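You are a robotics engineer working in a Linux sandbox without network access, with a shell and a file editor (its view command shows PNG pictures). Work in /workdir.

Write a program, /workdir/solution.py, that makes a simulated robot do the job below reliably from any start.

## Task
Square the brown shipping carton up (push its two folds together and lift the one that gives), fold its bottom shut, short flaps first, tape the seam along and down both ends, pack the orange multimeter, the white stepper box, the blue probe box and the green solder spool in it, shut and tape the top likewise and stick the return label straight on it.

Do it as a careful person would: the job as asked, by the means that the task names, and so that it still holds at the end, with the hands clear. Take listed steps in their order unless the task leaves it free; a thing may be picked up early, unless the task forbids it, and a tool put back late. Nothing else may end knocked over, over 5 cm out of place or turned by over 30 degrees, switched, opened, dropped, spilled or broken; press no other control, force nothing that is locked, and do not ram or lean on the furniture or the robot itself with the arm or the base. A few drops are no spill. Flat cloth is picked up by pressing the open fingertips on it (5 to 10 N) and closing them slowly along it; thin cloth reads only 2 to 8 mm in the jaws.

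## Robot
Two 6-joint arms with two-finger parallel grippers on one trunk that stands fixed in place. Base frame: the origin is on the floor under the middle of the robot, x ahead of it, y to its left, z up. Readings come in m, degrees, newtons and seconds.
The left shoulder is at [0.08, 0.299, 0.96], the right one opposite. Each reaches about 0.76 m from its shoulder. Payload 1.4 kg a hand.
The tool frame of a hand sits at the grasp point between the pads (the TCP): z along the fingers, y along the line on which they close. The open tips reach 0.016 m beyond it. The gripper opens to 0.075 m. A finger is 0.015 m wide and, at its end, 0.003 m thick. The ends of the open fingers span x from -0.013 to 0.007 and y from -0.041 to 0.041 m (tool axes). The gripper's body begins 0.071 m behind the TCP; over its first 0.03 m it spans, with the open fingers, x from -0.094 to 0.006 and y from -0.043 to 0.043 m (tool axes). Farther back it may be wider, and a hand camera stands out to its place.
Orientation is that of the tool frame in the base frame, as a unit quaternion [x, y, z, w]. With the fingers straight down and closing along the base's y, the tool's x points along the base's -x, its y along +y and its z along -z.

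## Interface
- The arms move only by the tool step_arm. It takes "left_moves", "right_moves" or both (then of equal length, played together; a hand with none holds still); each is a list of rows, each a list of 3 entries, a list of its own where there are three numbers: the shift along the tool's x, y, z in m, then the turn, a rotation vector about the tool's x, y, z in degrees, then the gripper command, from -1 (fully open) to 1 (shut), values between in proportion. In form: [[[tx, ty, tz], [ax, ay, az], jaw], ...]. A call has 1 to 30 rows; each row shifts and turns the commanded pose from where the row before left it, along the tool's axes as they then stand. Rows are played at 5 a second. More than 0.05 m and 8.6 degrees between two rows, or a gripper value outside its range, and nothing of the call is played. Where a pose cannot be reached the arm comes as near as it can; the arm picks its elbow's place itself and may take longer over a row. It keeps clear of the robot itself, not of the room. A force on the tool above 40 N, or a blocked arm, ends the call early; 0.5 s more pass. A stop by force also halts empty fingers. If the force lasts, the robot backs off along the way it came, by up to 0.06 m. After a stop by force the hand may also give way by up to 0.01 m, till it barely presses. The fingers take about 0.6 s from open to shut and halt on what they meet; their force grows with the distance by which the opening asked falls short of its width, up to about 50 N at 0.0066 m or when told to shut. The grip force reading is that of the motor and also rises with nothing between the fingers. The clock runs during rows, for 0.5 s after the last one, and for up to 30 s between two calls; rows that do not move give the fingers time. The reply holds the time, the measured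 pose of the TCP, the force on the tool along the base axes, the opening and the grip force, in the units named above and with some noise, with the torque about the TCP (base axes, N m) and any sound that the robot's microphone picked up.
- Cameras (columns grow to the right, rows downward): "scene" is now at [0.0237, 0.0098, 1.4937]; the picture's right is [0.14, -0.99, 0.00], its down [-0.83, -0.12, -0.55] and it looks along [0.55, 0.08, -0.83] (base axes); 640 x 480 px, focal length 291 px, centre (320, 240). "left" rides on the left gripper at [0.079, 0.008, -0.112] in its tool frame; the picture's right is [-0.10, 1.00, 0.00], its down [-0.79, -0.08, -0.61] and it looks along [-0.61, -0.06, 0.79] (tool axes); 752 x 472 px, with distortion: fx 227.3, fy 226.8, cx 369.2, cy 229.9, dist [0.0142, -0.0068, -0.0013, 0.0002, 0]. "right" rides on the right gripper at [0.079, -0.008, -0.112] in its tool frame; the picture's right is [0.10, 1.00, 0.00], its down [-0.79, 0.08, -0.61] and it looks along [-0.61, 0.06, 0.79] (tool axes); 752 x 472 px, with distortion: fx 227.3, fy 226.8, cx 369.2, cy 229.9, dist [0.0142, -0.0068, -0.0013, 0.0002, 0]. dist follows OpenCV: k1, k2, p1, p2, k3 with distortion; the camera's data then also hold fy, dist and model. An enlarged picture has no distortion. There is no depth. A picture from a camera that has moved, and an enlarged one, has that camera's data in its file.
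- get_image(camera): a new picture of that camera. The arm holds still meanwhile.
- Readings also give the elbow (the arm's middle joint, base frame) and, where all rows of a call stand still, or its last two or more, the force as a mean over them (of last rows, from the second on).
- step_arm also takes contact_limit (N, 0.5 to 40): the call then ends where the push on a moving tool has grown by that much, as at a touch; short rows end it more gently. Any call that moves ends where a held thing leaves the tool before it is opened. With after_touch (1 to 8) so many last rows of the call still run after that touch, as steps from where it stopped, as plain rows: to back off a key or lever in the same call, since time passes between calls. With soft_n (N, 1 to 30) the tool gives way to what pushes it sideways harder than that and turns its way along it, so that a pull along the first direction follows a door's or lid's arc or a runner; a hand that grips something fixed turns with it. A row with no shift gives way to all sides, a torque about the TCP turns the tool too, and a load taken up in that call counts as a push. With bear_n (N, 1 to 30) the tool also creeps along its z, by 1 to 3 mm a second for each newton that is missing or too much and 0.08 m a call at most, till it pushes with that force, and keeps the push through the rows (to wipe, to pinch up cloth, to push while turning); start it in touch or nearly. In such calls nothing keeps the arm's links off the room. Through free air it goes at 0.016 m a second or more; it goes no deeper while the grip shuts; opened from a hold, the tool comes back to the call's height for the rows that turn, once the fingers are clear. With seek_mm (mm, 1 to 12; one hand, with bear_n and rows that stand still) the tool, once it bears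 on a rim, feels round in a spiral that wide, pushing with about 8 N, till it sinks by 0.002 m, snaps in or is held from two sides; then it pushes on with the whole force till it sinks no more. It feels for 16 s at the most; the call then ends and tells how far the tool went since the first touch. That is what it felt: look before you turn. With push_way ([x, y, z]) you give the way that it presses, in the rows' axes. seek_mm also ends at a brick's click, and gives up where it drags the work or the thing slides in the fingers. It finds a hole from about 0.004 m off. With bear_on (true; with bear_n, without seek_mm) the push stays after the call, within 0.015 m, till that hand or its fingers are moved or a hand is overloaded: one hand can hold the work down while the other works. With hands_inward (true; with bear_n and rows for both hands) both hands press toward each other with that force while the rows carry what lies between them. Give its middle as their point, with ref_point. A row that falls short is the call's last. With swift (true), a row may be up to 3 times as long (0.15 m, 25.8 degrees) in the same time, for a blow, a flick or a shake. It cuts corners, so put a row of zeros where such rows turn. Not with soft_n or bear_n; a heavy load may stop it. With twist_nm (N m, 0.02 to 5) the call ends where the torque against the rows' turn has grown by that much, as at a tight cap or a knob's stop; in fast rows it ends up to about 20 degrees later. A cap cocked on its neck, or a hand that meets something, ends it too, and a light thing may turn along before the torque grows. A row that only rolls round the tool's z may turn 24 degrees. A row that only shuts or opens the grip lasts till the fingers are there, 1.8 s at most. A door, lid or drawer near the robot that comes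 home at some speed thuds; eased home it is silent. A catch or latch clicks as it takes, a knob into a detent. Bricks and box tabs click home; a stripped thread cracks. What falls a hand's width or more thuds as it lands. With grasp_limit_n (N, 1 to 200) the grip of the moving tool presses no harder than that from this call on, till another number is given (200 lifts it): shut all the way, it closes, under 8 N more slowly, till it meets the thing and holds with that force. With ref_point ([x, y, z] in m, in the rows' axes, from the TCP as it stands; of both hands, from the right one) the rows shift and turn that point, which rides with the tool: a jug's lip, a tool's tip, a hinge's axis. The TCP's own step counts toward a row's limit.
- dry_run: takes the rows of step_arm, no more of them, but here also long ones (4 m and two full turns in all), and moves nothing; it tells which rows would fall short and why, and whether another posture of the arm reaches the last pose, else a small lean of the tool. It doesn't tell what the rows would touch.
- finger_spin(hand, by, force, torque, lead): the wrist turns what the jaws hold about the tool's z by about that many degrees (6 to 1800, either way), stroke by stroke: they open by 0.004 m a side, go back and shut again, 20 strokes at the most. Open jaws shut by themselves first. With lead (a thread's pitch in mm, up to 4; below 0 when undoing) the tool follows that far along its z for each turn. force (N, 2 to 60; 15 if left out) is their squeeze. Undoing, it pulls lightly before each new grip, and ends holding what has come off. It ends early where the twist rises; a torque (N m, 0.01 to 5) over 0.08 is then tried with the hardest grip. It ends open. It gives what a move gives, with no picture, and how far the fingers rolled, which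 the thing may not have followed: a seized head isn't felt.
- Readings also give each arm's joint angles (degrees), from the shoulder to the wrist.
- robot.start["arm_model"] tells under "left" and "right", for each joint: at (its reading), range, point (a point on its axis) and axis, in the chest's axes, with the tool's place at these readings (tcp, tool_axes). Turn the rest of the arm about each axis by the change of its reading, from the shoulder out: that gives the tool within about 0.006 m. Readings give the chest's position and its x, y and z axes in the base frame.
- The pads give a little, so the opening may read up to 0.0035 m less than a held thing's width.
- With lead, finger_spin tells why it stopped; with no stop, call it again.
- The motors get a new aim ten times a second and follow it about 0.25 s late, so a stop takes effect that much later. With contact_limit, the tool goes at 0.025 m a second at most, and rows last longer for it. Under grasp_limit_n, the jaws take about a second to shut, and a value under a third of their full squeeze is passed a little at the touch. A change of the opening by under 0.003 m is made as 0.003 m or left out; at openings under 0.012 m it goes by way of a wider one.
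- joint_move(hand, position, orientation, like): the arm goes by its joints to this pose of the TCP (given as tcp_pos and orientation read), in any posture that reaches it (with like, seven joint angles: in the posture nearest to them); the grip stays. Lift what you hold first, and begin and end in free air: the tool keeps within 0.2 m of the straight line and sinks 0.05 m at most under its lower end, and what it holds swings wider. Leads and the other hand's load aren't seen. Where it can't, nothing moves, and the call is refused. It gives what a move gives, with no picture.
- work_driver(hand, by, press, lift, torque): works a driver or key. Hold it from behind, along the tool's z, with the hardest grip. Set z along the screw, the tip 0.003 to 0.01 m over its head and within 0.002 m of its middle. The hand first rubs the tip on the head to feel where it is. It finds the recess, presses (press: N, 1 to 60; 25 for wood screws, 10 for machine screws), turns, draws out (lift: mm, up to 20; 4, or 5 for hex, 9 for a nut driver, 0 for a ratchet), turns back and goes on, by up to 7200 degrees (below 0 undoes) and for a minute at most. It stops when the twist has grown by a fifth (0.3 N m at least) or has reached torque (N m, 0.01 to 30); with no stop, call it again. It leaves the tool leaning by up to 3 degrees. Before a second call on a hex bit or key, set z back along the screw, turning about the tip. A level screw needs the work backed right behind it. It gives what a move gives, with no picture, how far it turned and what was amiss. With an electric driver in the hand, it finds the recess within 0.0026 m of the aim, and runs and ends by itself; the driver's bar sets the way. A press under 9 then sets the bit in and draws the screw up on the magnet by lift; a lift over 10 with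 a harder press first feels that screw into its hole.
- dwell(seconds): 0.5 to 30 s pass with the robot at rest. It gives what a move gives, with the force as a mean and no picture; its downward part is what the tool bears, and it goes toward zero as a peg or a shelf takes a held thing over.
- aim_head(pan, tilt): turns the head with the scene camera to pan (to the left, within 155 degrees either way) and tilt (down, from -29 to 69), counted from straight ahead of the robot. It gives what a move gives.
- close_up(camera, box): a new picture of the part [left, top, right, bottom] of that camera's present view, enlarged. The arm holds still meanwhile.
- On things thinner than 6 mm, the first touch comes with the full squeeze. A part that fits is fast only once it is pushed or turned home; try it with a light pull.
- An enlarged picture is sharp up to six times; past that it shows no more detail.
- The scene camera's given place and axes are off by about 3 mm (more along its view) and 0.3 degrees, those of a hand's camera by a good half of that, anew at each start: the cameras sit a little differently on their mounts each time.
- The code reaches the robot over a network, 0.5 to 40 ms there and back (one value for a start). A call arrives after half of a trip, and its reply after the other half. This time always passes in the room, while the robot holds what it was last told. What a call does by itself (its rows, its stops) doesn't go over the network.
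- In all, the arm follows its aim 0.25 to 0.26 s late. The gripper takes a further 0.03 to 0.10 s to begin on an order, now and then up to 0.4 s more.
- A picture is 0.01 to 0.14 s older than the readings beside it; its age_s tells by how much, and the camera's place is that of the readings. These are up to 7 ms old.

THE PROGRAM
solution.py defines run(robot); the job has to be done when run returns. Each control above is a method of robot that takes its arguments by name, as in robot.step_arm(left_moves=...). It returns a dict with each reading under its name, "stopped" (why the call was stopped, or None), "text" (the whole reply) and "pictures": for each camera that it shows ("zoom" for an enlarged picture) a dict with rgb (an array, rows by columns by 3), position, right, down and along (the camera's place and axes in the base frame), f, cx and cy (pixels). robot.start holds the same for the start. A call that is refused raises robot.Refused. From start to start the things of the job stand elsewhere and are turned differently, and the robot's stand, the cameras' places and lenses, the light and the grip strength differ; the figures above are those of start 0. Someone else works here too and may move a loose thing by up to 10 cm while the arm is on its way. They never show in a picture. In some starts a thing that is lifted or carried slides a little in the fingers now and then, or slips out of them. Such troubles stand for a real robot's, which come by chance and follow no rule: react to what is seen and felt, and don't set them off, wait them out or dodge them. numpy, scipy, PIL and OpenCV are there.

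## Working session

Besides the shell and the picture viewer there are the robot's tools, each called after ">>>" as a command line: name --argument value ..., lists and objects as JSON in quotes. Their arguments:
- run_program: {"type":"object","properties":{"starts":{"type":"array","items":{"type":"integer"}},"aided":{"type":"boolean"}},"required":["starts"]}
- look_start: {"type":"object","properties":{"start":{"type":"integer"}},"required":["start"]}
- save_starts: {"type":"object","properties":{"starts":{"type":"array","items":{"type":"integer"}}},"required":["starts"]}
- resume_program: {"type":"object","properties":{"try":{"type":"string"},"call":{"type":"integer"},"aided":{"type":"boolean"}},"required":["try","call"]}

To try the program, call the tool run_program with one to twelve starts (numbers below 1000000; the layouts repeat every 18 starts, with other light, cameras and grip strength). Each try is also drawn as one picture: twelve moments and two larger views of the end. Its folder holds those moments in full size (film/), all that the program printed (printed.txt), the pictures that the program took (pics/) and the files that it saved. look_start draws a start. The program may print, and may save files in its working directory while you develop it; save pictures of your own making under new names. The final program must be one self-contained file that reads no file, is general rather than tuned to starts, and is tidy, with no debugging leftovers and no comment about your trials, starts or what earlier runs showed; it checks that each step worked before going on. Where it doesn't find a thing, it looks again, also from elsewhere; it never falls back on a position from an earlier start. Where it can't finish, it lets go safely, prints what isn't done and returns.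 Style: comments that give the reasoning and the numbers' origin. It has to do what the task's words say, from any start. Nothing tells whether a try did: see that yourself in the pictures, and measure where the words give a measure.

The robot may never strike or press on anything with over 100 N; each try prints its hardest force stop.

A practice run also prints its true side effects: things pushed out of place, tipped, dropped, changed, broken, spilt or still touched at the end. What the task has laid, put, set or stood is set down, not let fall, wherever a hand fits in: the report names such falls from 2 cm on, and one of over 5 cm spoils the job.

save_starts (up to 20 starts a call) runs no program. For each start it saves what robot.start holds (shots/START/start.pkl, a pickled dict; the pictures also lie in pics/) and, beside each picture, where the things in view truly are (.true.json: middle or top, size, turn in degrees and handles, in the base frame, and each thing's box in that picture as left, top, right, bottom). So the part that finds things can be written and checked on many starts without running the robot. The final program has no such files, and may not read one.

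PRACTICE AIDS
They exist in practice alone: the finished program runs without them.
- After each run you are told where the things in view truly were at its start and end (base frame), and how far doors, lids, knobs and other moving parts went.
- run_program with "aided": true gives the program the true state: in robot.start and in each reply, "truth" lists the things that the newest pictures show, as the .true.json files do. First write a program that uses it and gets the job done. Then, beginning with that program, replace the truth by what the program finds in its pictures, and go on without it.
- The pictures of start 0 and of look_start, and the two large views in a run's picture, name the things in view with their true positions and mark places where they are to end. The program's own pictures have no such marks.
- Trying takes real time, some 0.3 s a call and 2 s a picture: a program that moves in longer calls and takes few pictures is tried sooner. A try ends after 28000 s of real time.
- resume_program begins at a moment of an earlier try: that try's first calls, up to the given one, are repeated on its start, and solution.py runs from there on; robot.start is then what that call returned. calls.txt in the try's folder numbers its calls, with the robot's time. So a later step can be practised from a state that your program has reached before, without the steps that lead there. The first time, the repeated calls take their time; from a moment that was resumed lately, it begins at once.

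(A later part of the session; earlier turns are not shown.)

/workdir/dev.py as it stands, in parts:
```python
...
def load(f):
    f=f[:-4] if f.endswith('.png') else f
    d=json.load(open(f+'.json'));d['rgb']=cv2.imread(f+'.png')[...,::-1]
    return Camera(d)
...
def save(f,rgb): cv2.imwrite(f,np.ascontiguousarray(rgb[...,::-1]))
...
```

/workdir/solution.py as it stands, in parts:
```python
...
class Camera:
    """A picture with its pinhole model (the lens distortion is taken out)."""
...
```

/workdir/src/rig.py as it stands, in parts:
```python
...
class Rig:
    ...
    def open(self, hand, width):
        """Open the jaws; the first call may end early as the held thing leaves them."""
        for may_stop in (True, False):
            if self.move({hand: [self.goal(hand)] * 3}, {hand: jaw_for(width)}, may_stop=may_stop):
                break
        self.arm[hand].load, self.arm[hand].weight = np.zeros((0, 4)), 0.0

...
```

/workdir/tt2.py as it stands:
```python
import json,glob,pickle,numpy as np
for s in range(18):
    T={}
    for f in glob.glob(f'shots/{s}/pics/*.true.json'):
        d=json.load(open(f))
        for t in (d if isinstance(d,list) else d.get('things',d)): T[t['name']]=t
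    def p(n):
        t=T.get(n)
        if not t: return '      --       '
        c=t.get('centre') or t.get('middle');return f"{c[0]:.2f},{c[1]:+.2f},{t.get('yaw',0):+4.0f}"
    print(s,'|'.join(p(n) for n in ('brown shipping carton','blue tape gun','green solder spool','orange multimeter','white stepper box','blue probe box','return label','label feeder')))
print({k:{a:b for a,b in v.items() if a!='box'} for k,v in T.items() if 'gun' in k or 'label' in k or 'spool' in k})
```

```bash
cd /workdir && cat src/flaps.py src/tape.py
```

```text
from shape import *


def crease_force(name, angle):
    """What a fingertip 0.06 m from the hinge has to push with; a crease is stiffest just before it breaks."""
    if name in ("far", "near"):
        return np.interp(angle, (0, 15, 30, 60, 90), (0, 7, 8, 5, 4))
    return 4.2 * min(1, angle / 12)


def push_flap(rig, hand, name, finger, angles, forces=None):
    """Take a flap through these angles with a fingertip, while the other hand pushes back as hard."""
    box, holder = rig.world["carton"], other(hand)
    forces = [crease_force(name, a) for a in angles] if forces is None else forces
    # The push stays flatter than the flap's normal, so that friction never drags the fingertip down to the hinge.
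    slopes = np.interp(angles, (0, 30, 60, 90, 180), (-5, 8, 45, 90, 180))
    pushes = np.array([-force * box.flap(name, slope)[:3, :3] @ OUT[name] for slope, force in zip(slopes, forces)])
    bearing = rig.arm[holder].push * UP
    rig.move({hand: [finger(box, a) for a in angles], holder: [rig.goal(holder)] * len(angles)}, speed=0.008,
             push={hand: pushes, holder: bearing - pushes * (1, 1, 0)})


def come_to_flap(rig, hand, finger, angle, width):
    """Bring the fingertip to just outside a flap that stands at this angle."""
    box = hover(rig, lambda box: {hand: (shifted(finger(box, angle, 0.03), 0.04 * UP), width)})
    rig.reach({hand: finger(box, angle, 0.022)})
    rig.move({hand: finger(box, angle, 0.008)}, speed=0.008)


def far_corner(box, angle=0.0):
    """The left hand on the left corner of the far flap, low enough to stay out of the right hand's way."""
    return leaning(box.flap("far", angle), box.on_flap("far", angle, 0.035, 0, 0.082), 62)


def crease_short(rig, hand):
    """Bend the short flap on this hand's side well into the carton: from 122 degrees it springs back to about 60."""
    def finger(box, angle, off=0.006):
        reach = np.interp(angle, (0, 45, 90), (0.056, 0.066, 0.06))
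        return leaning(box.T, box.on_flap(hand, angle, reach, off, 0.055), SIDE[hand] * 32, -20, 90 - 90 * SIDE[hand])

    come_to_flap(rig, hand, finger, 0, 0.0)
    for angles in ((0, 7, 15, 22, 30), (45, 60), (75, 90, 105, 122)):
        push_flap(rig, hand, hand, finger, angles)
    push_flap(rig, hand, hand, finger, (100, 75, 55), (2, 0, 0))
    box = note(rig, **{hand: 60.0})
    rig.move({hand: shifted(rig.goal(hand), box.way(0, 0.03 * SIDE[hand], 0.07))})


def shut_short_flaps(rig):
    """Crease both short flaps, press them down and trap them under the far long flap."""
    box = see_carton(rig, "skew")
    if box.far > 20:
        return
    if box.left < 45:
        pinch(rig, "right", lambda box: leaning(box.T, box.on_flap("far", 0, 0.048, 0, -0.035), -50, 0, 180), (0, 0, 0.06))
        see_carton(rig, "skew")
        crease_short(rig, "left")
        see_carton(rig, "skew")
    pinch(rig, "left", far_corner, (0, 0.05, 0.03))
    if rig.arm["right"].jaw == SHUT:
        let_go(rig, "right", 0.07 * UP)
    if slide(rig, "left", work_place(rig, -0.015, -0.01, 10.0)).right < 45:
        crease_short(rig, "right")

    def bridge(box, z):
        # The fingers' slanted edges, laid level, span the gap between the two flaps.
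        return leaning(box.T, apply(box.T, (-0.027, 0.056, z)), -40, own=vec(-0.008, 0, 0.016))

    see_carton(rig, "skew")
    box = hover(rig, lambda box: {"right": (bridge(box, 0.11), 0.0)})
    rig.arm["right"].push_at = vec(-0.05, 0, -0.02)
    rig.reach({"right": bridge(box, 0.05)})
    rig.move({"right": [bridge(box, -0.008)] * 3}, speed=0.008, push={"right": -6 * UP})
    need(rig.miss("right")[2] < 0.012, "the short flaps have not gone down")
    rig.press({"left": -5 * UP}, 2)
    rig.move({"left": [far_corner(box, a) for a in (8, 15, 22, 30, 30, 40, 50)]}, speed=0.008, turn=4)
    rig.move({"right": [bridge(box, 0.02), shifted(bridge(box, 0.13), box.way(-0.015))]}, speed=0.012, push={"right": NO_PUSH})
    note(rig, far=50.0, left=85.0, right=85.0)
    park(rig, "right")
    # From 72 degrees the far flap springs back to about 35, which still holds the short ones.
    rig.move({"left": [far_corner(box, a) for a in (58, 65, 72, 72)]}, speed=0.008, turn=4)
    rig.move({"left": [far_corner(box, a) for a in (60, 48, 36)]}, speed=0.01, push={"left": NO_PUSH})
    let_go(rig, "left", box.way(0, 0.05, 0.02), 0.02)
    note(rig, far=35.0)
    park(rig, "left")
    need(see_carton(rig, "far").far > 20, "the far flap has not stayed bent")


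def shut_long_flaps(rig):
    """Turn the carton so that the seam suits the tape gun, and crease both long flaps flat."""
    if see_carton(rig, "far", "near").near > 25:
        return
    pinch(rig, "right", lambda box: leaning(box.T, box.on_flap("near", 0, 0.045), -15, 0, 180), (0, 0, 0.06))
    box = slide(rig, "right", work_place(rig, 0, 0, 55.0))
    inner_tip = vec(0, -0.039, 0.016)

    def left_finger(box, angle, off=0.004):
        reach = np.interp(angle, (30, 60, 90), (0.064, 0.066, 0.062))
        return leaning(box.T, box.on_flap("far", angle, reach, off, 0.03), 45, np.interp(angle, (0, 90), (10, 25)), 0, inner_tip)

    def right_finger(box, angle, off=0.005):
        return leaning(box.T, box.on_flap("near", angle, np.interp(angle, (0, 45, 90), (0.058, 0.066, 0.058)), off), -12, -45, -90)

    # The near flap jams on the short ones unless the far flap holds them right down.
    come_to_flap(rig, "left", left_finger, min(box.far, 45) - 5, MAX_OPENING)
    rig.arm["left"].push_at = inner_tip
    push_flap(rig, "left", "far", left_finger, (45, 60, 75, 90, 90), (2, 5, 5.5, 6, 6))
    rig.press({"left": -10 * UP}, 2, jaws={"left": jaw_for(0.064)})
    need(abs(rig.miss("left")[2]) < 0.012, "the far flap has not gone down")
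    note(rig, far=90.0, left=90.0, right=90.0)
    let_go(rig, "right", 0.07 * UP)
    come_to_flap(rig, "right", right_finger, 0, 0.0)
    for angles in ((0, 7, 15), (22, 30), (45, 60), (75, 90, 90)):
        push_flap(rig, "right", "near", right_finger, angles)
    box = note(rig, far=50.0, near=42.0)
    rig.move({"right": [right_finger(box, a) for a in (70, 50, 40)] + [right_finger(box, 40, 0.04)]}, speed=0.01, push={"right": NO_PUSH})
    rig.move({"left": shifted(rig.goal("left"), box.way(0.02, 0, 0.08))}, speed=0.01, push={"left": NO_PUSH})
    park(rig, *HANDS)
    box = see_carton(rig, "far", "near")
    need(min(box.far, box.near) > 25, "a long flap has not stayed bent")
from flaps import *

# The gun's weight in N (from the arm's sag under it) and the point where it acts.
GUN_WEIGHT, GUN_BALANCE = 4.0, vec(0.11, 0.01, 0)


def handle_grasp(tilt, along, camera_side):
    return pose((along, 0, -0.005), axes(rot(LEFT, -tilt) @ -UP, camera_side * AHEAD))


# Taping needs the camera on the roll's side of the hand. The wrist cannot turn that far where the gun is found, so
# the gun is first laid down across with the other grasp; that also clears the carton's place.
CARRY_GRASP, WORK_GRASP = handle_grasp(0, 0.02, -1), handle_grasp(15, 0.04, 1)
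GUN_OPENING = 0.048


def hold_gun(rig, grasp):
    """Let the arm's model know the gun in its jaws; grasp is the tool's pose in the gun's frame."""
    arm, rig.gun_grasp = rig.arm["right"], grasp
    arm.weight, arm.weight_at, arm.push_at = GUN_WEIGHT, apply(inv(grasp), GUN_BALANCE), apply(inv(grasp), ROLLER)
    arm.load = np.vstack([block.balls(grasp) for block in gun_blocks(np.eye(4))])


def take_gun(rig, grasp):
    gun = come_over(rig, "right", "gun", lambda gun: shifted(gun.T @ grasp, 0.06 * UP), GUN_OPENING)
    rig.reach({"right": gun.T @ grasp}, speed=0.02)
    need(abs(rig.shut("right") - HANDLE_WIDTH) < 0.004, "the right hand has missed the tape gun")
    hold_gun(rig, grasp)
    del rig.world["gun"]
    rig.move({"right": shifted(gun.T @ grasp, 0.04 * UP)}, speed=0.008)


def put_gun(rig, gun):
    travel(rig, "right", shifted(gun.T @ rig.gun_grasp, 0.04 * UP), speed=0.025)
    hold_gun(rig, see_held_gun(rig))
    T = gun.T @ rig.gun_grasp
    rig.reach({"right": [shifted(T, 0.02 * UP), shifted(T, 0.002 * UP)]}, speed=0.008)
    rig.arm["right"].weight = 0.0
    rig.move({"right": [T] * 3})
    rig.open("right", GUN_OPENING)
    rig.world["gun"] = gun
    rig.move({"right": shifted(rig.goal("right"), 0.07 * UP)})
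    park(rig, "right")


def gun_place(rig, guns, grasps, others):
    """The best of these (cost, gun) that has room among the others and that the hand can take by all the grasps."""
    ways = []
    for cost, gun in guns:
        poses = [shifted(gun.T @ grasp, up * UP) for grasp in grasps for up in (0, 0.06)]
        if apply(gun.T, ROLL)[0] > rig.table_edge + ROLL_RADIUS and min(rig.arm["right"].margin(T) for T in poses) > 1:
            gap = apart(gun, others)
            if gap > 0.006:
                ways.append((cost + 600 * max(0, 0.025 - gap), "right", poses, gun))
    return best_way(rig, ways, GUN_OPENING, skip=("gun", "carton", "table"), enough=(7, 0.012))


def gun_rest(rig):
    """A place for the gun that is clear of all the places that the carton will take."""
    box = replace(rig.world["carton"], lying=False)
    cartons = [replace(box, **work_place(rig, 0, 0, yaw)) for yaw in (-38, 0, 20, 38, 55)] + [replace(box, **TUMBLE_PLACE)]
    guns = [(0.0, Gun(x, y, yaw)) for x, y, yaw in product(np.arange(0.26, 0.51, 0.02), np.arange(-0.54, -0.17, 0.02), (-100, -85, -70, -55, 40, 52, 64, 76, 88))]
    gun = gun_place(rig, guns, (CARRY_GRASP, WORK_GRASP), loose_and_standing(rig.world, "gun", "carton") + cartons)
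    need(gun, "there is no free place for the tape gun")
    return gun


def lay_gun_ready(rig):
    rest = gun_rest(rig)
    take_gun(rig, CARRY_GRASP)
    put_gun(rig, rest)


def put_gun_back(rig):
    """Back to where it was found, or up to 0.03 m from there if the carton now stands too near."""
    home = rig.gun_home
    guns = [(400 * np.hypot(dx, dy) + 0.3 * abs(turn), Gun(home.x + dx, home.y + dy, home.yaw + turn))
            for dx, dy, turn in product((0, -0.015, 0.015), (0, -0.012, -0.025), (0, -5, 5))]
    gun = gun_place(rig, guns, (CARRY_GRASP,), loose_and_standing(rig.world, "gun"))
    need(gun, "the tape gun's place is taken")
    take_gun(rig, CARRY_GRASP)
    put_gun(rig, gun)
    gun = find(rig, "gun")
    need(np.linalg.norm(apply(gun.T, ROLL) - apply(home.T, ROLL)) < 0.045, "the tape gun is not back in its place")


def hold_flaps_astride(rig):
    """One left fingertip on each long flap, at the end that is taped last."""
    def fingers(box, z):
        return leaning(box.T, apply(box.T, (0, 0.06, z + CARD / 2)), 50)

    box = hover(rig, lambda box: {"left": (fingers(box, 0.1), MAX_OPENING)})
    rig.reach({"left": fingers(box, 0.065)})
    for z, force, width in ((0.04, 2, 0.075), (0.02, 6, 0.065), (0.005, 9, 0.055), (0.002, 12, 0.05)):
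        rig.move({"left": [fingers(box, z)] * 2}, {"left": jaw_for(width)}, speed=0.008, push={"left": -force * UP})
    need(abs(rig.miss("left")[2]) < 0.012, "the long flaps have not gone down")
    return note(rig, far=90.0, near=90.0, left=90.0, right=90.0)


def hold_beside_seam(rig, box):
    """Once the tape holds the flaps, the left hand makes way for the gun and only steadies the carton."""
    R = box.T[:3, :3] @ axes(rot(UP, 37) @ rot(LEFT, 57) @ -UP, -UP) @ rot(UP, -70)

    def fingers(z):
        return pose(apply(box.T, (0.058, 0.03, z + CARD / 2)) - R @ TIP, R)

    lift_off(rig, "left", box.way(0, 0.03, 0.04))
    rig.move({"left": fingers(0.04)}, {"left": SHUT})
    rig.reach({"left": fingers(0.012)})
    rig.move({"left": [fingers(0.002)] * 3}, speed=0.005, push={"left": -12 * UP})


def lift_off(rig, hand, back):
    start = rig.goal(hand)
    rig.move({hand: [shifted(start, 0.003 * UP)] * 2}, push={hand: NO_PUSH})
    rig.move({hand: shifted(start, back)})


def tape_seam(rig):
    """One strip: up the far end wall, along the seam and down the near end wall, rolled on with 4 N."""
    def gun_at(y, z, tilt):
        # The roller's middle is at (y, z) in the carton's frame; the handle stands upright, tilted back by tilt.
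        R = box.T[:3, :3] @ rot(AHEAD, tilt) @ np.column_stack([-UP, -LEFT, -AHEAD])
        return pose(apply(box.T, (0, y, z + CARD / 2)) - R @ ROLLER, R) @ rig.gun_grasp

    def roll(points, along=0.0, down=0.0, speed=0.005):
        rig.move({"right": [gun_at(*point) for point in points]}, speed=speed, turn=3, push={"right": box.way(0, along, -down)})

    box = see_carton(rig, "far", "near")
    take_gun(rig, WORK_GRASP)
    rig.move({"right": shifted(rig.goal("right"), 0.14 * UP)}, speed=0.02)
    box = hold_flaps_astride(rig)
    # The legs from the top and from the bottom stop just short of the wall's middle.
    end, top, leg = HALF_L + ROLLER_RADIUS, ROLLER_RADIUS - 0.002, -0.041
    travel(rig, "right", gun_at(-end - 0.02, 0.05, 5), speed=0.025)
    hold_gun(rig, see_held_gun(rig))
    rig.reach({"right": [gun_at(-end - 0.02, leg + 0.01, 5), gun_at(-end - 0.008, leg, 5)]}, speed=0.01)
    roll([(-end, leg, 5)] * 4, along=4, speed=0.004)
    roll([(-end, -0.008, 5)] * 2, along=4)
    roll([(-end, -0.008, 5)] * 2)
    roll([(-end, top + 0.005, 5), (0.022 - end, top + 0.004, 5)])
    roll([(0.022 - end, top, 5)] * 3, down=4)
    roll([(-0.04, top, 5)] * 2, down=4)
    hold_beside_seam(rig, box)
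    roll([(0.1, top, -25)] * 2, down=4, speed=0.008)
    roll([(0.108, top, -30)] * 2, down=4)
    roll([(0.108, top + 0.003, -30)] * 2)
    roll([(end + 0.005, top + 0.002, -40), (end + 0.005, -0.012, -47)])
    roll([(end, -0.014, -47)] * 3, along=-4)
    roll([(end, leg, -47)] * 2, along=-4)
    # Backing off and lifting the gun draws the tape across its blade.
    roll([(end + 0.002, leg, -47)] * 2)
    roll([(end + 0.008, leg - 0.004, -47), (end + 0.035, leg, -30), (end + 0.05, -0.02, -10)])
    roll([(end + 0.05, 0.06, 5), (end + 0.05, 0.08, 5)], speed=0.01)
    lift_off(rig, "left", 0.05 * UP)
    park(rig, "left")
    put_gun(rig, gun_rest(rig))
    box = see_carton(rig, "far", "near")
    need(min(box.far, box.near) > 78 and tape_seen(rig), "the tape does not hold the seam")
    note(rig, far=90.0, near=90.0)
```

```bash
cd /workdir && cat src/pack.py src/label.py src/devkit.py exp/tlib.py
```

```text
from tape import *

# Each item's place on the carton's floor (x, y), the sideways lean that keeps the hand off the flaps there, and the
# height from which it is let go so that the jaws have room to open.
SPOTS = {"multimeter": (0.022, 0.038, 10, 0.008), "stepper box": (-0.02, 0.04, -2, 0.01), "probe box": (0.036, -0.062, 18, 0.013), "spool": (-0.018, -0.042, 0, 0.012)}
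# The hand fits into the carton only if it holds the item leaning away from its camera by about this much.
PACKING_LEANS = (-14, -12, -17)
GRASP_DEPTH = 0.014
# The probe box is taken this far from its middle so that it can reach the carton's end.
OFF_MIDDLE = {"probe box": 0.018}


def item_grasp(item, turn, lean, side):
    frame = item.T @ pose(R=rot(UP, turn))
    return leaning(frame, apply(frame, (0, -OFF_MIDDLE.get(item.name, 0), item.size[2] - GRASP_DEPTH)), lean, side)


def item_turns(item):
    return range(0, 360, 20 if item.name == "spool" else 90 if item.size[0] == item.size[1] else 180)


def opening_for(item):
    return min(MAX_OPENING, item.size[0] + 0.02)


def choose_grasp(rig, hand, item, leans, sides=(0,)):
    ways = []
    for how in product(item_turns(item), leans, sides):
        T = item_grasp(item, *how)
        ways.append((0.1 * abs(how[1] - leans[0]) + 0.5 * abs(how[2]), hand, [T, shifted(T, 0.05 * UP)], how))
    return best_way(rig, ways, opening_for(item), skip=(item.name, "table"))


def take_item(rig, hand, name):
    """Pick the item up, with a grasp fit for packing if there is one, and tell the grasp."""
    def choose(item):
        how = choose_grasp(rig, hand, item, PACKING_LEANS) or choose_grasp(rig, hand, item, (0, 10, 20, 30), (0, -8, 8))
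        need(how, "the %s cannot be reached" % name)
        return how

    chosen = []

    def above(item):
        chosen.append((item, choose(item)))
        return shifted(item_grasp(item, *chosen[-1][1]), 0.06 * UP)

    item = come_over(rig, hand, name, above, opening_for(rig.world[name]))
    how = chosen[-1][1]
    T = item_grasp(item, *how)
    rig.reach({hand: [shifted(T, 0.03 * UP), T]}, speed=0.015)
    need(abs(rig.shut(hand) - item.size[0]) < 0.005, "the %s hand has missed the %s" % (hand, name))
    rig.arm[hand].load = item.blocks()[0].balls(T)
    del rig.world[name]
    rig.move({hand: shifted(T, 0.05 * UP)}, speed=0.015)
    return item, how


def still_held(rig, hand, item):
    need(abs(rig.width(hand) - item.size[0]) < 0.005, "the %s has slipped out" % item.name)


def lay_ready(rig, hand, item, how):
    """Set the item down where it can be taken again with a grasp that is fit for packing."""
    ways, others = [], loose_and_standing(rig.world)
    for x, y, yaw in product(np.arange(0.3, 0.51, 0.025), np.arange(0.17, 0.46, 0.035), range(0, 360, 30)):
        moved = replace(item, x=x, y=SIDE[hand] * y, yaw=yaw)
        poses = [shifted(item_grasp(moved, *grasp), up * UP) for grasp in (how, (how[0], PACKING_LEANS[0], 0)) for up in (0, 0.06)]
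        if x > rig.table_edge + 0.035 and min(rig.arm[hand].margin(T) for T in poses) > 3 and apart(moved, others) > 0.02:
            ways.append((20 * np.hypot(moved.x - item.x, moved.y - item.y), hand, poses, moved))
    moved = best_way(rig, ways, opening_for(item), skip=("table",))
    need(moved, "there is no place to take the %s anew" % item.name)
    T = item_grasp(moved, *how)
    travel(rig, hand, shifted(T, 0.05 * UP), speed=0.03)
    still_held(rig, hand, item)
    rig.reach({hand: shifted(T, 0.002 * UP)}, speed=0.015)
    rig.open(hand, item.size[0] + 0.012)
    rig.world[item.name] = moved
    rig.move({hand: shifted(T, 0.06 * UP)})


def way_in(box, item, lean):
    """From high over the carton to the item's place. The hand is longer than the carton is wide and its plate is
    as wide, so it comes in lengthwise, leaning towards the robot at first to stay within the arm's reach."""
    x, y, side, drop = SPOTS[item.name]
    end = np.sign(y)
    y -= end * OFF_MIDDLE.get(item.name, 0)
    z, over = 2 * CARD + item.size[2] - GRASP_DEPTH + drop, end * min(abs(y), 0.045)
    stations = ((0.02, over, 0.235, 32), (0.02, over, 0.18, 24), (0.015, over, 0.135, max(side, 14)), (0.7 * x, y, 0.085, side + 3), (x, y, z + 0.025, side), (x, y, z, side))
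    return [leaning(box.T @ pose(R=rot(UP, 90 - 90 * end)), apply(box.T, (x, y, z - WALL)), lean, -end * side) for x, y, z, side in stations]


def nudge_multimeter(rig, hand, box):
    """Push it against the far wall, which makes room for the stepper box."""
    def fingers(x, z, side):
        return leaning(box.T, apply(box.T, (x, SPOTS["multimeter"][1], z - WALL)), -12, -side)

    rig.move({hand: fingers(0.005, 0.065, 8)}, {hand: SHUT}, speed=0.012)
    rig.reach({hand: [fingers(-0.02, 0.06, 0), fingers(-0.02, 0.028, 2)]}, speed=0.01)
    rig.reach({hand: fingers(0.016, 0.028, 8)}, speed=0.005)
    rig.move({hand: fingers(0.005, 0.06, 8)}, speed=0.012)


def turn_open_carton(rig, place):
    box = see_carton(rig)
    if abs(box.yaw - place["yaw"]) > 6 or np.hypot(box.x - place["x"], box.y - place["y"]) > 0.015:
        pinch(rig, "left", lambda box: leaning(box.T, box.on_flap("near", 0, 0.048), 20), (0, 0, 0.06))
        slide(rig, "left", place)
        let_go(rig, "left", 0.06 * UP)
        park(rig, "left")
        see_carton(rig)


def pack(rig, name):
    hand = "left" if find(rig, name).y > 0 else "right"
    # The carton's length has to lie across the arm for the wrist to turn either way in it.
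    turn_open_carton(rig, work_place(rig, -0.005, 0.015, -37.0 * SIDE[hand]))
    item, how = take_item(rig, hand, name)
    if how[1] not in PACKING_LEANS:
        lay_ready(rig, hand, item, how)
        item, how = take_item(rig, hand, name)
        need(how[1] in PACKING_LEANS, "the %s cannot be held as the carton needs it" % name)
    box = hover(rig, lambda box: {hand: (way_in(box, item, how[1])[0], 0.0)})
    path = way_in(box, item, how[1])
    still_held(rig, hand, item)
    rig.reach({hand: path[1]}, speed=0.015)
    rig.move({hand: path[2:4]}, speed=0.012, turn=4)
    rig.reach({hand: path[4:]}, speed=0.01, turn=4)
    still_held(rig, hand, item)
    rig.open(hand, item.size[0] + 0.008)
    rig.move({hand: path[-2]}, speed=0.012)
    if name == "multimeter":
        nudge_multimeter(rig, hand, box)
    rig.move({hand: path[-3::-1]}, speed=0.015, turn=5)
    park(rig, hand)
from pack import *

# The fingertips take 13 mm of the label's free end; on the carton it lies this far to the far side of the seam.
LABEL_TIP, LABEL_OFFSET = 0.044, 0.028
# A level hand is beyond the wrist's range, and its lower finger would lie on the carton.
LABEL_PITCH = 22


def flat_hand(frame, back, up, pitch, side):
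    """Jaws one above the other, pointing along the frame's x and pitched down, their tips back from its origin."""
    R = frame[:3, :3] @ rot(LEFT, pitch) @ axes(AHEAD, side * LEFT)
    return pose(apply(frame, (-back, 0, up)) - R @ vec(-0.0015, 0, 0.016), R)


def label_spot(box):
    return box.T @ pose((LABEL_OFFSET, 0, CARD / 2), rot(UP, -90))


def take_label(rig):
    """Pinch the end that juts out of the feeder and peel the label off upwards. Tells the camera's side."""
    def path(feeder, pitch, side):
        # The jaws' middle plane passes through the peel bar, about which the free end bends.
        slope = np.tan(np.radians(pitch))
        stations = [(LABEL_TIP + 0.03, 0.047 * slope), (LABEL_TIP, 0.017 * slope), (0.054, 0.02), (0.07, 0.045), (0.075, 0.09)]
        return [flat_hand(feeder.T, back, up, pitch, side) for back, up in stations]

    chosen = []

    def before(feeder):
        ways = [(0.5 * (pitch - LABEL_PITCH) + side, "left", path(feeder, pitch, side), (pitch, side)) for pitch, side in product(range(LABEL_PITCH, 44, 3), (-1, 1))]
        chosen.append(best_way(rig, ways, 0.03, skip=("feeder",), enough=(8, 0.012)))
        need(chosen[-1], "the label cannot be reached")
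        return shifted(path(feeder, *chosen[-1])[0], 0.02 * UP)

    find(rig, "feeder")
    poses = path(come_over(rig, "left", "feeder", before, 0.03), *chosen[-1])
    rig.reach({"left": poses[0]}, speed=0.015)
    rig.reach({"left": poses[1]}, speed=0.008)
    rig.shut("left")
    rig.move({"left": poses[2:]}, speed=0.006)
    side = chosen[-1][1]
    rig.arm["left"].load = np.array([(x, -side * y, z, 0.01) for x in (-0.03, 0.03) for y, z in ((0, 0.03), (0.008, 0.07), (0.025, 0.11))])
    return side


def stick_label(rig):
    """Lower the label until its drooping end sticks, roll the rest down, hold it, draw the finger out and press it on."""
    def fingers(along, z):
        return leaning(box.T, apply(label_spot(box), (along, 0, z)), *style)

    def dab(along):
        rig.move({"right": fingers(along, 0.012)}, speed=0.015, push={"right": NO_PUSH})
        rig.reach({"right": fingers(along, 0.005)}, within=0.003)
        rig.move({"right": [fingers(along, 0)] * 4}, speed=0.005, push={"right": -6 * UP})

    side = take_label(rig)
    see_carton(rig)
    box = hover(rig, lambda box: {"left": (flat_hand(label_spot(box), 0.027, 0.085, LABEL_PITCH, side), 0.0)})
    rig.settle("left")
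    # The label may sit askew in the jaws: the hand is put off by as much the other way.
    spot = label_spot(box) @ inv(see_held_label(rig, label_spot(box) @ pose((LABEL_TIP - 0.027, 0, 0))))

    def holding(back, up):
        return flat_hand(spot, back, up, LABEL_PITCH, side)

    # The droop shortens the label by 17 mm, which the hand gives back as it comes down.
    rig.reach({"left": [holding(0.027, 0.085), holding(0.027, 0.068)]}, speed=0.008)
    rig.reach({"left": [holding(0.027, 0.055), holding(0.034, 0.04), holding(0.04, 0.025), holding(LABEL_TIP, 0.007)]}, speed=0.005)
    rig.arm["left"].load = np.zeros((0, 4))
    stations = (0.02, 0.035, 0.049, 0.005, -0.01, -0.024, -0.037, -0.05)
    ways = []
    for style in product((-25, -15, -35), (-10, -20, 0, -30), (180, 0)):
        ways.append((0.1 * abs(style[0] + 25) + 0.2 * abs(style[1]), "right", [fingers(along, z) for along, z in ((0.049, 0.04), (0.049, 0), (0, 0))], style))
    style = best_way(rig, ways, 0.05, skip=("carton",))
    need(style, "the right hand cannot press the label")
    rig.arm["right"].push_at = TIP
    travel(rig, "right", fingers(stations[0], 0.04), jaw_for(0.05))
    dab(stations[0])
    rig.open("left", 0.006)
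    rig.move({"left": [holding(0.06, 0.011), holding(0.08, 0.02)]}, speed=0.004)
    rig.move({"left": holding(0.1, 0.08)})
    park(rig, "left")
    for last, along in zip(stations, stations[1:]):
        rig.move({"right": [fingers(last, 0.004), fingers(last, 0.012)]}, speed=0.008, push={"right": NO_PUSH})
        dab(along)
    lift_off(rig, "right", 0.06 * UP)
    park(rig, "right")
    print("the label is %.1f degrees off the seam" % label_turn(rig))
from rig import *
import pickle, os, json, time
np.set_printoptions(precision=4, suppress=True, linewidth=170)
LOG = []
def log(*a):
    with open('log.txt', 'a') as f:
        print(*[np.round(x, 4) if isinstance(x, (float, np.floating)) else x for x in a], file=f)
class Counted:
    def __init__(self, robot, n=0):
        self._r, self.n, self.start, self.Refused, self.truth = robot, n, robot.start, robot.Refused, {}
        self._note(robot.start)
    def _note(self, r):
        for t in r.get('truth', []) or []: self.truth[t['name']] = dict(t, n=self.n)
    def __getattr__(self, name):
        f = getattr(self._r, name)
        def call(**kw):
            self.n += 1
            r = f(**kw); self._note(r)
            if r.get('stopped'): log('  STOPPED call', self.n, name, r['stopped'])
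            t = r.get('text', '')
            for line in t.split('\n'):
                if any(w in line.lower() for w in ('sound', 'short', 'heard', 'left the')) and name != 'dry_run': log('  NOTE call', self.n, line[:200], getattr(self,'q',''))
            if 'left_joint angles' in r: self.q = r['left_joint angles'], r['right_joint angles']
            return r
        return call
class Pk(pickle.Pickler):
    def persistent_id(self, o): return o.__name__ if isinstance(o, type) and globals().get(o.__name__) is o and o.__module__ == Pk.__module__ else None
class Unpk(pickle.Unpickler):
    def persistent_load(self, n): return globals()[n]
def dump(o, f): Pk(f).dump(o); f.close()
def checkpoint(name, rig, state=None):
    robot, rig.robot = rig.robot, None
    dump(dict(n=robot.n, rig={k: v for k, v in rig.__dict__.items() if k not in ('arm', 'full', 'overview')}, overview=rig.overview.__dict__, arms={h: a.__dict__ for h, a in rig.arm.items()}, state=state), open(f'ck_{name}.pkl', 'wb'))
    rig.robot = robot
    log('CHECKPOINT', name, 'call', robot.n, 't', rig.reply['t'])
def restore(robot, run, name):
    d = Unpk(open(f'/workdir/runs/{run}/ck_{name}.pkl', 'rb')).load()
    rig = Rig.__new__(Rig); rig.__dict__.update(d['rig']); rig.robot = Counted(robot, d['n']); rig.arm = {}
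    for h, a in d['arms'].items():
        rig.arm[h] = Arm(h, a['aim']); rig.arm[h].__dict__.update(a)
    if 'full' in (d['state'] or {}):
        rig.full = Camera.__new__(Camera); rig.full.K, rig.full.T = d['state']['full']
    if not hasattr(rig, 'offset'):
        rig.offset = np.zeros(3); rig.shift_frame(vec(0.005, 0, 0.002)); rig.grey = vec(68, 76, 83)
    if 'overview' in d: rig.overview = Camera.__new__(Camera); rig.overview.__dict__.update(d['overview'])
    return rig, d['state']
def snap(rig, name, centre=None, half=110, cam='scene'):
    if centre is None: c = rig.look(cam)
    else:
        u, v = rig.full.project(centre) if cam == 'scene' else centre
        u = np.clip(u, half, 640 - half); v = np.clip(v, half * .75, 480 - half * .75)
        c = rig.look(cam, (u - half, v - half * .75, u + half, v + half * .75))
    cv2.imwrite(f's_{name}.png', c.rgb[..., ::-1]); json.dump(dict(K=c.K.tolist(), T=c.T.tolist()), open(f's_{name}.json', 'w'))
    return c
def show(rig, label, hands=HANDS):
    log(label, f'[{rig.robot.n}]', *[f"{h[0]}: p{rig.at(h)[:3,3]} miss{((rig.at(h)[:3,3]-rig.goal(h)[:3,3])*1000).round(1)} F{rig.force(h)} w{rig.width(h)}" for h in hands])
def angles(rig):
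    T = rig.robot.truth
    o = ''
    for k, t in T.items():
        if t['n'] != rig.robot.n: continue
        if 'now' in t: o += ''.join(w[0] for w in k.split()[3:]).upper() + ('k' if 'back' in k else '') + f"={t['now']:.0f} "
        elif k == 'brown shipping carton' or 'gun' in k: o += f"{k.split()[-1]}{t['centre']} yaw{t['yaw']} tilt{t['tilt']} "
    log('   truth', o)
def rec(rig, hands=HANDS):
    with open('rec.pkl', 'ab') as f:
        for h in hands:
            pickle.dump(dict(h=h, aim=rig.arm[h].aim, q=rig.joints(h), read=rig.read(h), F=rig.force(h), M=np.array(rig.reply[h + '_ft_torque']), mean=h + '_mean force' in rig.reply), f)
def hsnap(rig, name, hand, point, half=60):
    """close-up of a world point with a hand camera"""
    c = rig.look(hand); u, v = c.project(point)
    u = np.clip(u, half, 752 - half); v = np.clip(v, half * .628, 472 - half * .628)
    c = rig.look(hand, (u - half, v - half * .628, u + half, v + half * .628))
    cv2.imwrite(f's_{name}.png', c.rgb[..., ::-1]); json.dump(dict(K=c.K.tolist(), T=c.T.tolist()), open(f's_{name}.json', 'w'))
    return c
def run(robot):
    try: trial(robot)
    except Failed as e: log('Failed:', e)
def frame(x,y,yaw): return pose((x,y,0.738),rot(UP,yaw))
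def tbox(g):
    g.look('scene');T={k[len('brown shipping carton '):] or 'front wall':t for k,t in g.robot.truth.items() if t['n']==g.robot.n and k.startswith('brown')}
    return T
def tlog(g,label=''):
    T=tbox(g);f=T.get('front wall')
    log(label,g.robot.n,f and (f['centre'],f['yaw'],f['tilt']),' '.join(''.join(w[0] if w!='back' else 'k' for w in k.split())+f"={t['now']:.0f}" for k,t in T.items() if 'now' in t and abs(t['now'])>1))
    return T
def true_box(g):
    """standing box's frame from the truth, in calibrated coordinates"""
    T=tbox(g);f=T['front wall'];yaw=wrap(f['yaw']+90,180)
    c=np.array(f['centre'])+rot(UP,f['yaw']+90)@vec(0.0768,0,0)
    return frame(c[0]-0.005,c[1],yaw)
def flaps(g):
    T=tbox(g);return {k:t['now'] for k,t in T.items() if 'now' in t}
def need(ok,what):
    if not ok: log('FAILED',what);raise Failed(what)
def see(g,box,*loose):
    box,a=see_carton(g,box,*loose);log('   seen',np.array([box.x,box.y]),round(box.yaw,1),{k:round(float(getattr(box,k))) for k in loose},round(a,2));tlog(g,'   true');return box
def pic(g,box,half=0.2,dots=False):
    c=look_at(g,box.T[:3,3] if isinstance(box,Carton) else box,half)
    if dots:
        for h in HANDS:
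            for p in c.project(apply(g.at(h),hand_balls(h,g.width(h))[:,:3])): cv2.circle(c.rgb,tuple(np.round(p).astype(int).tolist()),1,(255,0,0),-1)
    cv2.imwrite(f's_{g.robot.n}.png',c.rgb[...,::-1]);json.dump(dict(K=c.K.tolist(),T=c.T.tolist()),open(f's_{g.robot.n}.json','w'))
def resume(robot,run,name):
    g,st=restore(robot,run,name)
    if not hasattr(g,'clutter'):
        o=g.overview=Camera.__new__(Camera);o.rgb,o.K,o.T,g.clutter=pickle.load(open('/workdir/start0/clutter.pkl','rb'))
    return g,st
def keep(g,name,st,box):
    checkpoint(name,g,dict(st,box=box.__dict__))
def view(g,h,point,frm,half=70):
    """put the hand camera at frm looking at point"""
    best=None
    z=unit(point-frm)
    for roll in range(0,360,15):
        C=pose(frm,axes(z,rot(z,roll)@unit(np.cross(z,UP))))
        s=SIDE[h];R=np.column_stack([(-0.10*s,1,0),(-0.79,-0.08*s,-0.61),(-0.61,-0.06*s,0.79)]);R=Rotation.from_matrix(R).as_matrix()
        T=C@inv(pose((0.079,0.008*s,-0.112),R))
        m=min(g.arm[h].margin(T),25)+min(Room(g,h).gap(T),0.03)*1000
        if best is None or m>best[0]: best=(m,T)
    log('view',best[0]);travel(g,h,best[1],OPEN);g.move({h:[best[1]]*2});return hsnap(g,f'{g.robot.n}',h,point,half)
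class Fixed:
    def __init__(self,*b): self.b=list(b)
    def blocks(self): return self.b
```

```bash
cd /workdir && cat exp/e47.py dev.py world.py mont.py; ls runs | tail -12; ls runs/087_start18 runs/087_start18/pics | head -60; python3 tt2.py
```

```text
def trial(robot):
    g=Rig(Counted(robot))
    for h in HANDS: g.swing(h,parked(h))
    g.reply=g.robot.aim_head(pan=0,tilt=52)
    g.overview=g.look('scene')
    tiles=[look_at(g,vec(*p),0.29) for p in ((0.62,0.36,0.78),(0.62,0.05,0.8),(0.62,-0.3,0.78))]
    shots=survey(g)
    log(calibrate(g,tiles,shots))
    for h in HANDS: log(h,g.arm[h].zero,g.arm[h].base)
    log(g.head_mount[:3,3],rotvec(g.head_mount[:3,:3]))
    g.overview=g.look('scene');T=dict(g.robot.truth);D={'overview':g.overview.__dict__}
    for k,t in T.items():
        if k in ('orange multimeter','white stepper box','blue probe box','green solder spool','return label'): D[k]=look_at(g,vec(*t['centre']),0.1).__dict__
        if k in ('blue tape gun',): D[k]=look_at(g,vec(*t['centre']),0.18).__dict__
    c=[vec(*t['centre']) for k,t in T.items() if k.endswith(' wall') or k=='brown shipping carton']
    D['carton']=look_at(g,np.mean(c,0),0.2).__dict__
    D['truth']=dict(g.robot.truth);D['tiles']=[c.__dict__ for c in tiles]
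    pickle.dump(D,open('data.pkl','wb'))
    checkpoint('cal',g,{})
import sys,json,pickle,glob,os
sys.path.insert(0,'/workdir/src')
from kin import *
from rig import *
np.set_printoptions(precision=4,suppress=True,linewidth=170)
def load(f):
    f=f[:-4] if f.endswith('.png') else f
    d=json.load(open(f+'.json'));d['rgb']=cv2.imread(f+'.png')[...,::-1]
    return Camera(d)
def ortho(c,x0,x1,y0,y1,z,res):
    xs=np.arange(x1,x0,-res);ys=np.arange(y1,y0,-res)
    P=np.stack([*np.meshgrid(xs,ys,indexing='ij'),np.full((len(xs),len(ys)),z)],-1)
    uv=c.project(P).astype(np.float32)
    return cv2.remap(c.rgb,uv[...,0],uv[...,1],cv2.INTER_CUBIC)
def save(f,rgb): cv2.imwrite(f,np.ascontiguousarray(rgb[...,::-1]))
def grid(im,x1,y1,res,step=0.02):
    im=im.copy()
    for x in np.arange(np.floor(x1/step)*step,x1-im.shape[0]*res,-step):
        r=int(round((x1-x)/res));cv2.line(im,(0,r),(im.shape[1],r),(255,255,0),1);cv2.putText(im,f'{x:.2f}',(0,r-2),0,0.35,(255,255,255),1)
    for y in np.arange(np.floor(y1/step)*step,y1-im.shape[1]*res,-step):
        r=int(round((y1-y)/res));cv2.line(im,(r,0),(r,im.shape[0]),(255,255,0),1);cv2.putText(im,f'{y:.2f}',(r+1,10),0,0.35,(255,255,255),1)
    return im
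def snap(f):
    f=f[:-4] if f.endswith('.png') else f
    d=json.load(open(f+'.json'));c=Camera.__new__(Camera);c.K=np.array(d['K']);c.T=np.array(d['T']);c.rgb=np.ascontiguousarray(cv2.imread(f+'.png')[...,::-1]);return c
def up(c,s):
    c2=Camera.__new__(Camera);c2.T=c.T;c2.K=c.K.copy();c2.K[:2]*=s;c2.K[:2,2]+=(s-1)/2;c2.rgb=cv2.resize(c.rgb,None,fx=s,fy=s,interpolation=cv2.INTER_CUBIC);return c2
def poly(c,P,col=(255,0,0),closed=True):
    cv2.polylines(c.rgb,[(c.project(P)*16).astype(np.int32)],closed,col,1,cv2.LINE_AA,4)
def dot(c,P,col=(0,255,0)):
    for p in np.reshape(P,(-1,3)): cv2.circle(c.rgb,tuple((c.project(p)*16).astype(int)),32,col,-1,cv2.LINE_AA,4)
from dev import *
from body import *
def truth(n):
    out={}
    for f in glob.glob(f'/workdir/shots/{n}/**/*.true.json',recursive=True):
        d=json.load(open(f))
        for t in (d if isinstance(d,list) else d.get('things',[])): out[t['name']]=t
    return out
def blocks(n):
    t=truth(n);B=[]
    for k in ('orange multimeter','white stepper box','blue probe box','green solder spool','label feeder','return label'):
        if k in t: B.append(Block(k,pose(t[k]['centre'],rot(UP,t[k]['yaw'])),t[k]['size']))
    if 'blue tape gun' in t:
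        g=t['blue tape gun'];R=rot(UP,g['yaw']);G=pose(vec(*g['centre'])+R@vec(-0.0794,-0.0124,0),R)
        B+=[Block('handle',G,(0.125,0.022,0.028)),Block('roll',G@pose((0.123,0.027,0)),(0.108,0.108,0.054),0.054),Block('roller',G@pose((0.21,-0.02,0)),(0.07,0.05,0.056))]
    return B
def report(hand,T,B,w=0.0):
    b=arm_balls(hand,T,w);d=sorted((round(1000*k.distance(b).min()),k.name) for k in B)
    return f'm{solve_joints(hand,T)[1]:.0f} q{solve_joints(hand,T)[0].round(0)} {d[:2]} low{(b[:,2]-b[:,3]).min():.3f}'
"""mont.py out cols scale files..."""
import sys,cv2,numpy as np,os
out,cols,sc=sys.argv[1],int(sys.argv[2]),float(sys.argv[3]);fs=sys.argv[4:]
ims=[]
for f in fs:
    im=cv2.imread(f);im=cv2.resize(im,None,fx=sc,fy=sc,interpolation=cv2.INTER_AREA)
    cv2.putText(im,os.path.basename(f)[:-4],(4,14),0,0.45,(0,255,255),1);ims.append(im)
h=max(i.shape[0] for i in ims);w=max(i.shape[1] for i in ims)
ims=[cv2.copyMakeBorder(i,0,h-i.shape[0],0,w-i.shape[1],0) for i in ims]
while len(ims)%cols: ims.append(np.zeros_like(ims[0]))
cv2.imwrite(out,np.vstack([np.hstack(ims[i:i+cols]) for i in range(0,len(ims),cols)]))
084_start0
085_start0
086_start0
087_start18
087_start19
087_start20
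087_start21
087_start22
087_start23
087_start24
087_start25
087_start26
runs/087_start18:
calls.txt
ck_cal.pkl
data.pkl
film
film.png
log.txt
pics
printed.txt
solution.py

runs/087_start18/pics:
000_left.json
000_left.png
000_right.json
000_right.png
000_scene.json
000_scene.png
004_scene.json
004_scene.png
005_zoom.json
005_zoom.png
006_zoom.json
006_zoom.png
007_zoom.json
007_zoom.png
010_left.json
010_left.png
013_left.json
013_left.png
017_left.json
017_left.png
020_left.json
020_left.png
024_left.json
024_left.png
027_left.json
027_left.png
031_left.json
031_left.png
034_left.json
034_left.png
037_left.json
037_left.png
041_left.json
041_left.png
045_right.json
045_right.png
049_right.json
049_right.png
052_right.json
052_right.png
056_right.json
056_right.png
059_right.json
059_right.png
063_right.json
063_right.png
066_right.json
066_right.png
0 0.49,+0.12, -90|      --       |0.49,-0.36, -75|0.37,+0.33,+164|0.36,+0.45, -40|0.49,+0.32,-167|0.60,+0.36, -90|0.62,+0.36, -90
1 0.40,+0.02, -80|      --       |0.49,-0.50,  -4|0.35,+0.22, +94|0.35,+0.37, +26|0.48,+0.38,-136|0.49,+0.26,-101|0.52,+0.26,-101
2 0.49,+0.12, -90|      --       |0.49,-0.36, -75|0.40,+0.39, -80|0.44,+0.48, -81|0.52,+0.33,-179|0.60,+0.36, -90|      --       
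3 0.49,-0.01, -68|      --       |0.50,-0.49,+175|0.46,+0.20, -74|0.57,+0.23, -19|0.50,+0.36, -65|0.69,+0.26, -61|      --       
4 0.47,+0.13, -78|0.51,-0.20,  +5|0.37,-0.35,-171|0.41,+0.39,+167|0.38,+0.51,-147|0.53,+0.44, -86|0.64,+0.43,-111|      --       
5 0.34,+0.01, -86|      --       |0.41,-0.46, -84|0.47,+0.23,-163|0.35,+0.25, -44|0.37,+0.36, +50|0.58,+0.27, -96|      --       
6       --       |0.51,-0.31, +10|0.53,-0.45,+135|0.47,+0.27,+180|0.34,+0.41,  -2|0.33,+0.31, -10|0.60,+0.31, -90|0.62,+0.31, -90
7 0.44,+0.07, -90|      --       |0.45,-0.45, -12|0.38,+0.24, +78|0.37,+0.46, +54|0.34,+0.37, +60|0.55,+0.31, -90|0.57,+0.31, -90
8 0.40,+0.10, -91|      --       |0.39,-0.40,-159|0.43,+0.44,+166|0.34,+0.40,-118|0.32,+0.29,+146|0.55,+0.38,-109|0.57,+0.37,-109
9 0.47,+0.13, -87|      --       |0.48,-0.40, -18|0.48,+0.32,-129|0.38,+0.46,+117|0.48,+0.45,-137|0.60,+0.39,-100|0.63,+0.39,-100
10 0.52,+0.06, -89|      --       |0.47,-0.46,-151|0.53,+0.26, -66|0.45,+0.36, -94|0.55,+0.42,-175|0.67,+0.33, -60|      --       
11 0.39,+0.03, -87|0.47,-0.30,  +3|0.53,-0.42, -54|0.41,+0.26,  +5|0.31,+0.35, +26|0.49,+0.39,  -7|0.57,+0.33, -91|      --       
12       --       |      --       |0.55,-0.43,  -4|0.39,+0.24,+106|0.38,+0.42, -37|0.52,+0.28,+102|0.63,+0.31, -73|      --       
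13       --       |      --       |0.54,-0.31, -75|0.51,+0.40,-106|0.39,+0.54, +62|0.54,+0.48, +95|0.65,+0.41, -90|0.67,+0.41, -90
14 0.49,-0.03, -80|      --       |0.52,-0.55,  -2|0.54,+0.32,+102|0.42,+0.20,+138|0.53,+0.18,+104|0.66,+0.19, -89|      --       
15 0.46,+0.08, -77|      --       |0.45,-0.36, -99|0.46,+0.37,+133|0.57,+0.40, -24|0.46,+0.48, -74|0.72,+0.35, -96|      --       
16 0.43,+0.04, -75|      --       |0.55,-0.41, -83|0.43,+0.27,  -3|0.44,+0.41, -50|0.52,+0.39,  +3|0.59,+0.30, -90|      --       
17 0.37,+0.18, -87|      --       |0.49,-0.33, +20|0.34,+0.41, -92|0.41,+0.51, -20|0.32,+0.50,+161|0.55,+0.41, -88|      --       
{'green solder spool': {'name': 'green solder spool', 'centre': [0.494, -0.331, 0.754], 'size': [0.052, 0.052, 0.028], 'yaw': 20.0, 'tilt': 0, 'foot_top_z': [0.74, 0.768]}, 'return label': {'name': 'return label', 'centre': [0.55, 0.41, 0.815], 'size': [0.076, 0.114, 0.0], 'yaw': -88.0, 'tilt': 0, 'foot_top_z': [0.814, 0.816]}}
```

```bash
cd /workdir && diff -q solution.py runs/087_start18/solution.py; cat > pd.py <<'E'
from dev import *
def cam(d):
    c=Camera.__new__(Camera);c.__dict__.update(d);return c
def data(n):
    f=sorted(glob.glob(f'/workdir/runs/*_start{n}/data.pkl'))[-1]
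    D=pickle.load(open(f,'rb'))
    return {k:(cam(v) if isinstance(v,dict) and 'rgb' in v else [cam(x) for x in v] if k=='tiles' else v) for k,v in D.items()}
E
python3 - <<'E'
from pd import *
ims=[]
for n in range(18,27):
    D=data(n);ims.append(D['overview'].rgb)
    if n==18:
        for k,v in D['truth'].items(): print(k,{a:b for a,b in v.items() if a not in('name','n')})
        print({k:v.rgb.shape for k,v in D.items() if hasattr(v,'rgb')})
save('pics/m.png',np.vstack([np.hstack([i[60:420] for i in ims[k:k+3]]) for k in (0,3,6)]))
E
```

```text
orange multimeter {'centre': [0.372, 0.333, 0.755], 'size': [0.056, 0.11, 0.031], 'yaw': 164.0, 'tilt': 0, 'foot_top_z': [0.74, 0.771]}
brown shipping carton inside {'top': [0.447, 0.125, 0.818], 'size': [0.208, 0.138], 'yaw': -90.0}
white stepper box {'centre': [0.362, 0.445, 0.759], 'size': [0.052, 0.052, 0.038], 'yaw': -40.0, 'tilt': 0, 'foot_top_z': [0.74, 0.778]}
blue probe box {'centre': [0.495, 0.316, 0.752], 'size': [0.04, 0.07, 0.024], 'yaw': -167.0, 'tilt': 0, 'foot_top_z': [0.74, 0.764]}
green solder spool {'centre': [0.492, -0.36, 0.754], 'size': [0.052, 0.052, 0.028], 'yaw': -75.0, 'tilt': 0, 'foot_top_z': [0.74, 0.768]}
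return label {'centre': [0.597, 0.36, 0.815], 'size': [0.076, 0.114, 0.0], 'yaw': -90.0, 'tilt': 0, 'foot_top_z': [0.814, 0.816]}
brown shipping carton back bottom flap {'centre': [0.403, -0.025, 0.751], 'handles': [[0.373, -0.06, 0.751]], 'moves': 'turns', 'axis': [0.0, -1.0, 0.0], 'pivot': [0.441, -0.025, 0.751], 'now': 0.0, 'shut_open': [90.0, 0.0]}
brown shipping carton front bottom flap {'centre': [0.403, 0.125, 0.742], 'handles': [[0.373, 0.161, 0.742]], 'moves': 'turns', 'axis': [0.0, 1.0, 0.0], 'pivot': [0.441, 0.125, 0.742], 'now': 0.0, 'shut_open': [90.0, 0.0]}
brown shipping carton back wall {'centre': [0.487, -0.025, 0.751], 'moves': 'turns', 'axis': [-1.0, 0.0, 0.0], 'pivot': [0.487, -0.135, 0.749], 'now': 178.0, 'shut_open': [90.0, 0.0]}
brown shipping carton left bottom flap {'centre': [0.407, 0.16, 0.748], 'handles': [[0.377, 0.136, 0.749]], 'moves': 'turns', 'axis': [0.0, -1.0, 0.03], 'pivot': [0.445, 0.16, 0.748], 'now': 0.0, 'shut_open': [90.0, 0.0]}
white sleeve {'centre': [0.399, 0.664, 0.762], 'size': [0.012, 0.012, 0.024], 'yaw': 90.0, 'tilt': 0, 'foot_top_z': [0.75, 0.774]}
brown shipping carton left wall {'centre': [0.487, 0.16, 0.748], 'moves': 'turns', 'axis': [-1.0, 0.0, 0.0], 'pivot': [0.487, 0.085, 0.749], 'now': 2.0, 'shut_open': [90.0, 0.0]}
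ball castor {'centre': [0.444, 0.625, 0.765], 'size': [0.026, 0.026, 0.027], 'yaw': -90.0, 'tilt': 0, 'foot_top_z': [0.751, 0.778]}
label feeder {'centre': [0.623, 0.36, 0.777], 'size': [0.12, 0.118, 0.075], 'yaw': -90.0, 'tilt': 0, 'foot_top_z': [0.74, 0.815]}
brown shipping carton back top flap {'centre': [0.571, -0.025, 0.751], 'handles': [[0.601, -0.025, 0.751]], 'moves': 'turns', 'axis': [0.0, 1.0, 0.0], 'pivot': [0.533, -0.025, 0.751], 'now': 0.0, 'shut_open': [90.0, 0.0]}
digit tube {'centre': [0.457, -0.611, 0.778], 'size': [0.019, 0.019, 0.067], 'yaw': -65.0, 'tilt': 0, 'foot_top_z': [0.745, 0.812]}
red thumb nut {'centre': [0.358, 0.734, 0.746], 'size': [0.021, 0.021, 0.013], 'yaw': -90.0, 'tilt': 0, 'foot_top_z': [0.74, 0.753]}
lithium cell {'centre': [0.488, 0.625, 0.759], 'size': [0.065, 0.018, 0.018], 'yaw': -90.0, 'tilt': 0, 'foot_top_z': [0.75, 0.768]}
brown shipping carton {'centre': [0.487, 0.125, 0.742], 'size': [0.22, 0.091, 0.004], 'yaw': -90.0, 'tilt': 0, 'foot_top_z': [0.74, 0.743]}
brown shipping carton left top flap {'centre': [0.567, 0.16, 0.748], 'handles': [[0.597, 0.16, 0.748]], 'moves': 'turns', 'axis': [0.0, 1.0, -0.03], 'pivot': [0.529, 0.16, 0.748], 'now': 0.0, 'shut_open': [90.0, 0.0]}
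brown shipping carton front top flap {'centre': [0.571, 0.125, 0.742], 'handles': [[0.601, 0.125, 0.742]], 'moves': 'turns', 'axis': [0.0, -1.0, 0.0], 'pivot': [0.533, 0.125, 0.742], 'now': 0.0, 'shut_open': [90.0, 0.0]}
brown shipping carton right bottom flap {'centre': [0.407, -0.06, 0.744], 'handles': [[0.377, -0.036, 0.744]], 'moves': 'turns', 'axis': [0.0, 1.0, -0.03], 'pivot': [0.445, -0.06, 0.744], 'now': -0.0, 'shut_open': [90.0, 0.0]}
carton leaflet {'centre': [0.753, 0.05, 0.873], 'size': [0.42, 0.193, 0.265], 'yaw': -90.0, 'tilt': 0, 'foot_top_z': [0.74, 1.005]}
blue tape gun {'centre': [0.511, -0.261, 0.769], 'size': [0.307, 0.125, 0.058], 'yaw': 10.0, 'tilt': 0, 'foot_top_z': [0.74, 0.798], 'handles': [[0.422, -0.294, 0.769]]}
tube rack {'centre': [0.483, -0.565, 0.748], 'size': [0.136, 0.092, 0.017], 'yaw': -90.0, 'tilt': 0, 'foot_top_z': [0.74, 0.757]}
brown shipping carton right wall {'centre': [0.487, -0.06, 0.744], 'moves': 'turns', 'axis': [-1.0, 0.0, 0.0], 'pivot': [0.487, 0.015, 0.743], 'now': 2.0, 'shut_open': [90.0, 0.0]}
brown shipping carton right top flap {'centre': [0.567, -0.06, 0.744], 'handles': [[0.597, -0.06, 0.744]], 'moves': 'turns', 'axis': [0.0, -1.0, 0.03], 'pivot': [0.529, -0.06, 0.744], 'now': -0.0, 'shut_open': [90.0, 0.0]}
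{'overview': (480, 640, 3), 'orange multimeter': (480, 640, 3), 'white stepper box': (480, 640, 3), 'blue probe box': (480, 640, 3), 'green solder spool': (480, 640, 3), 'return label': (480, 640, 3), 'blue tape gun': (480, 640, 3), 'carton': (480, 640, 3)}
```

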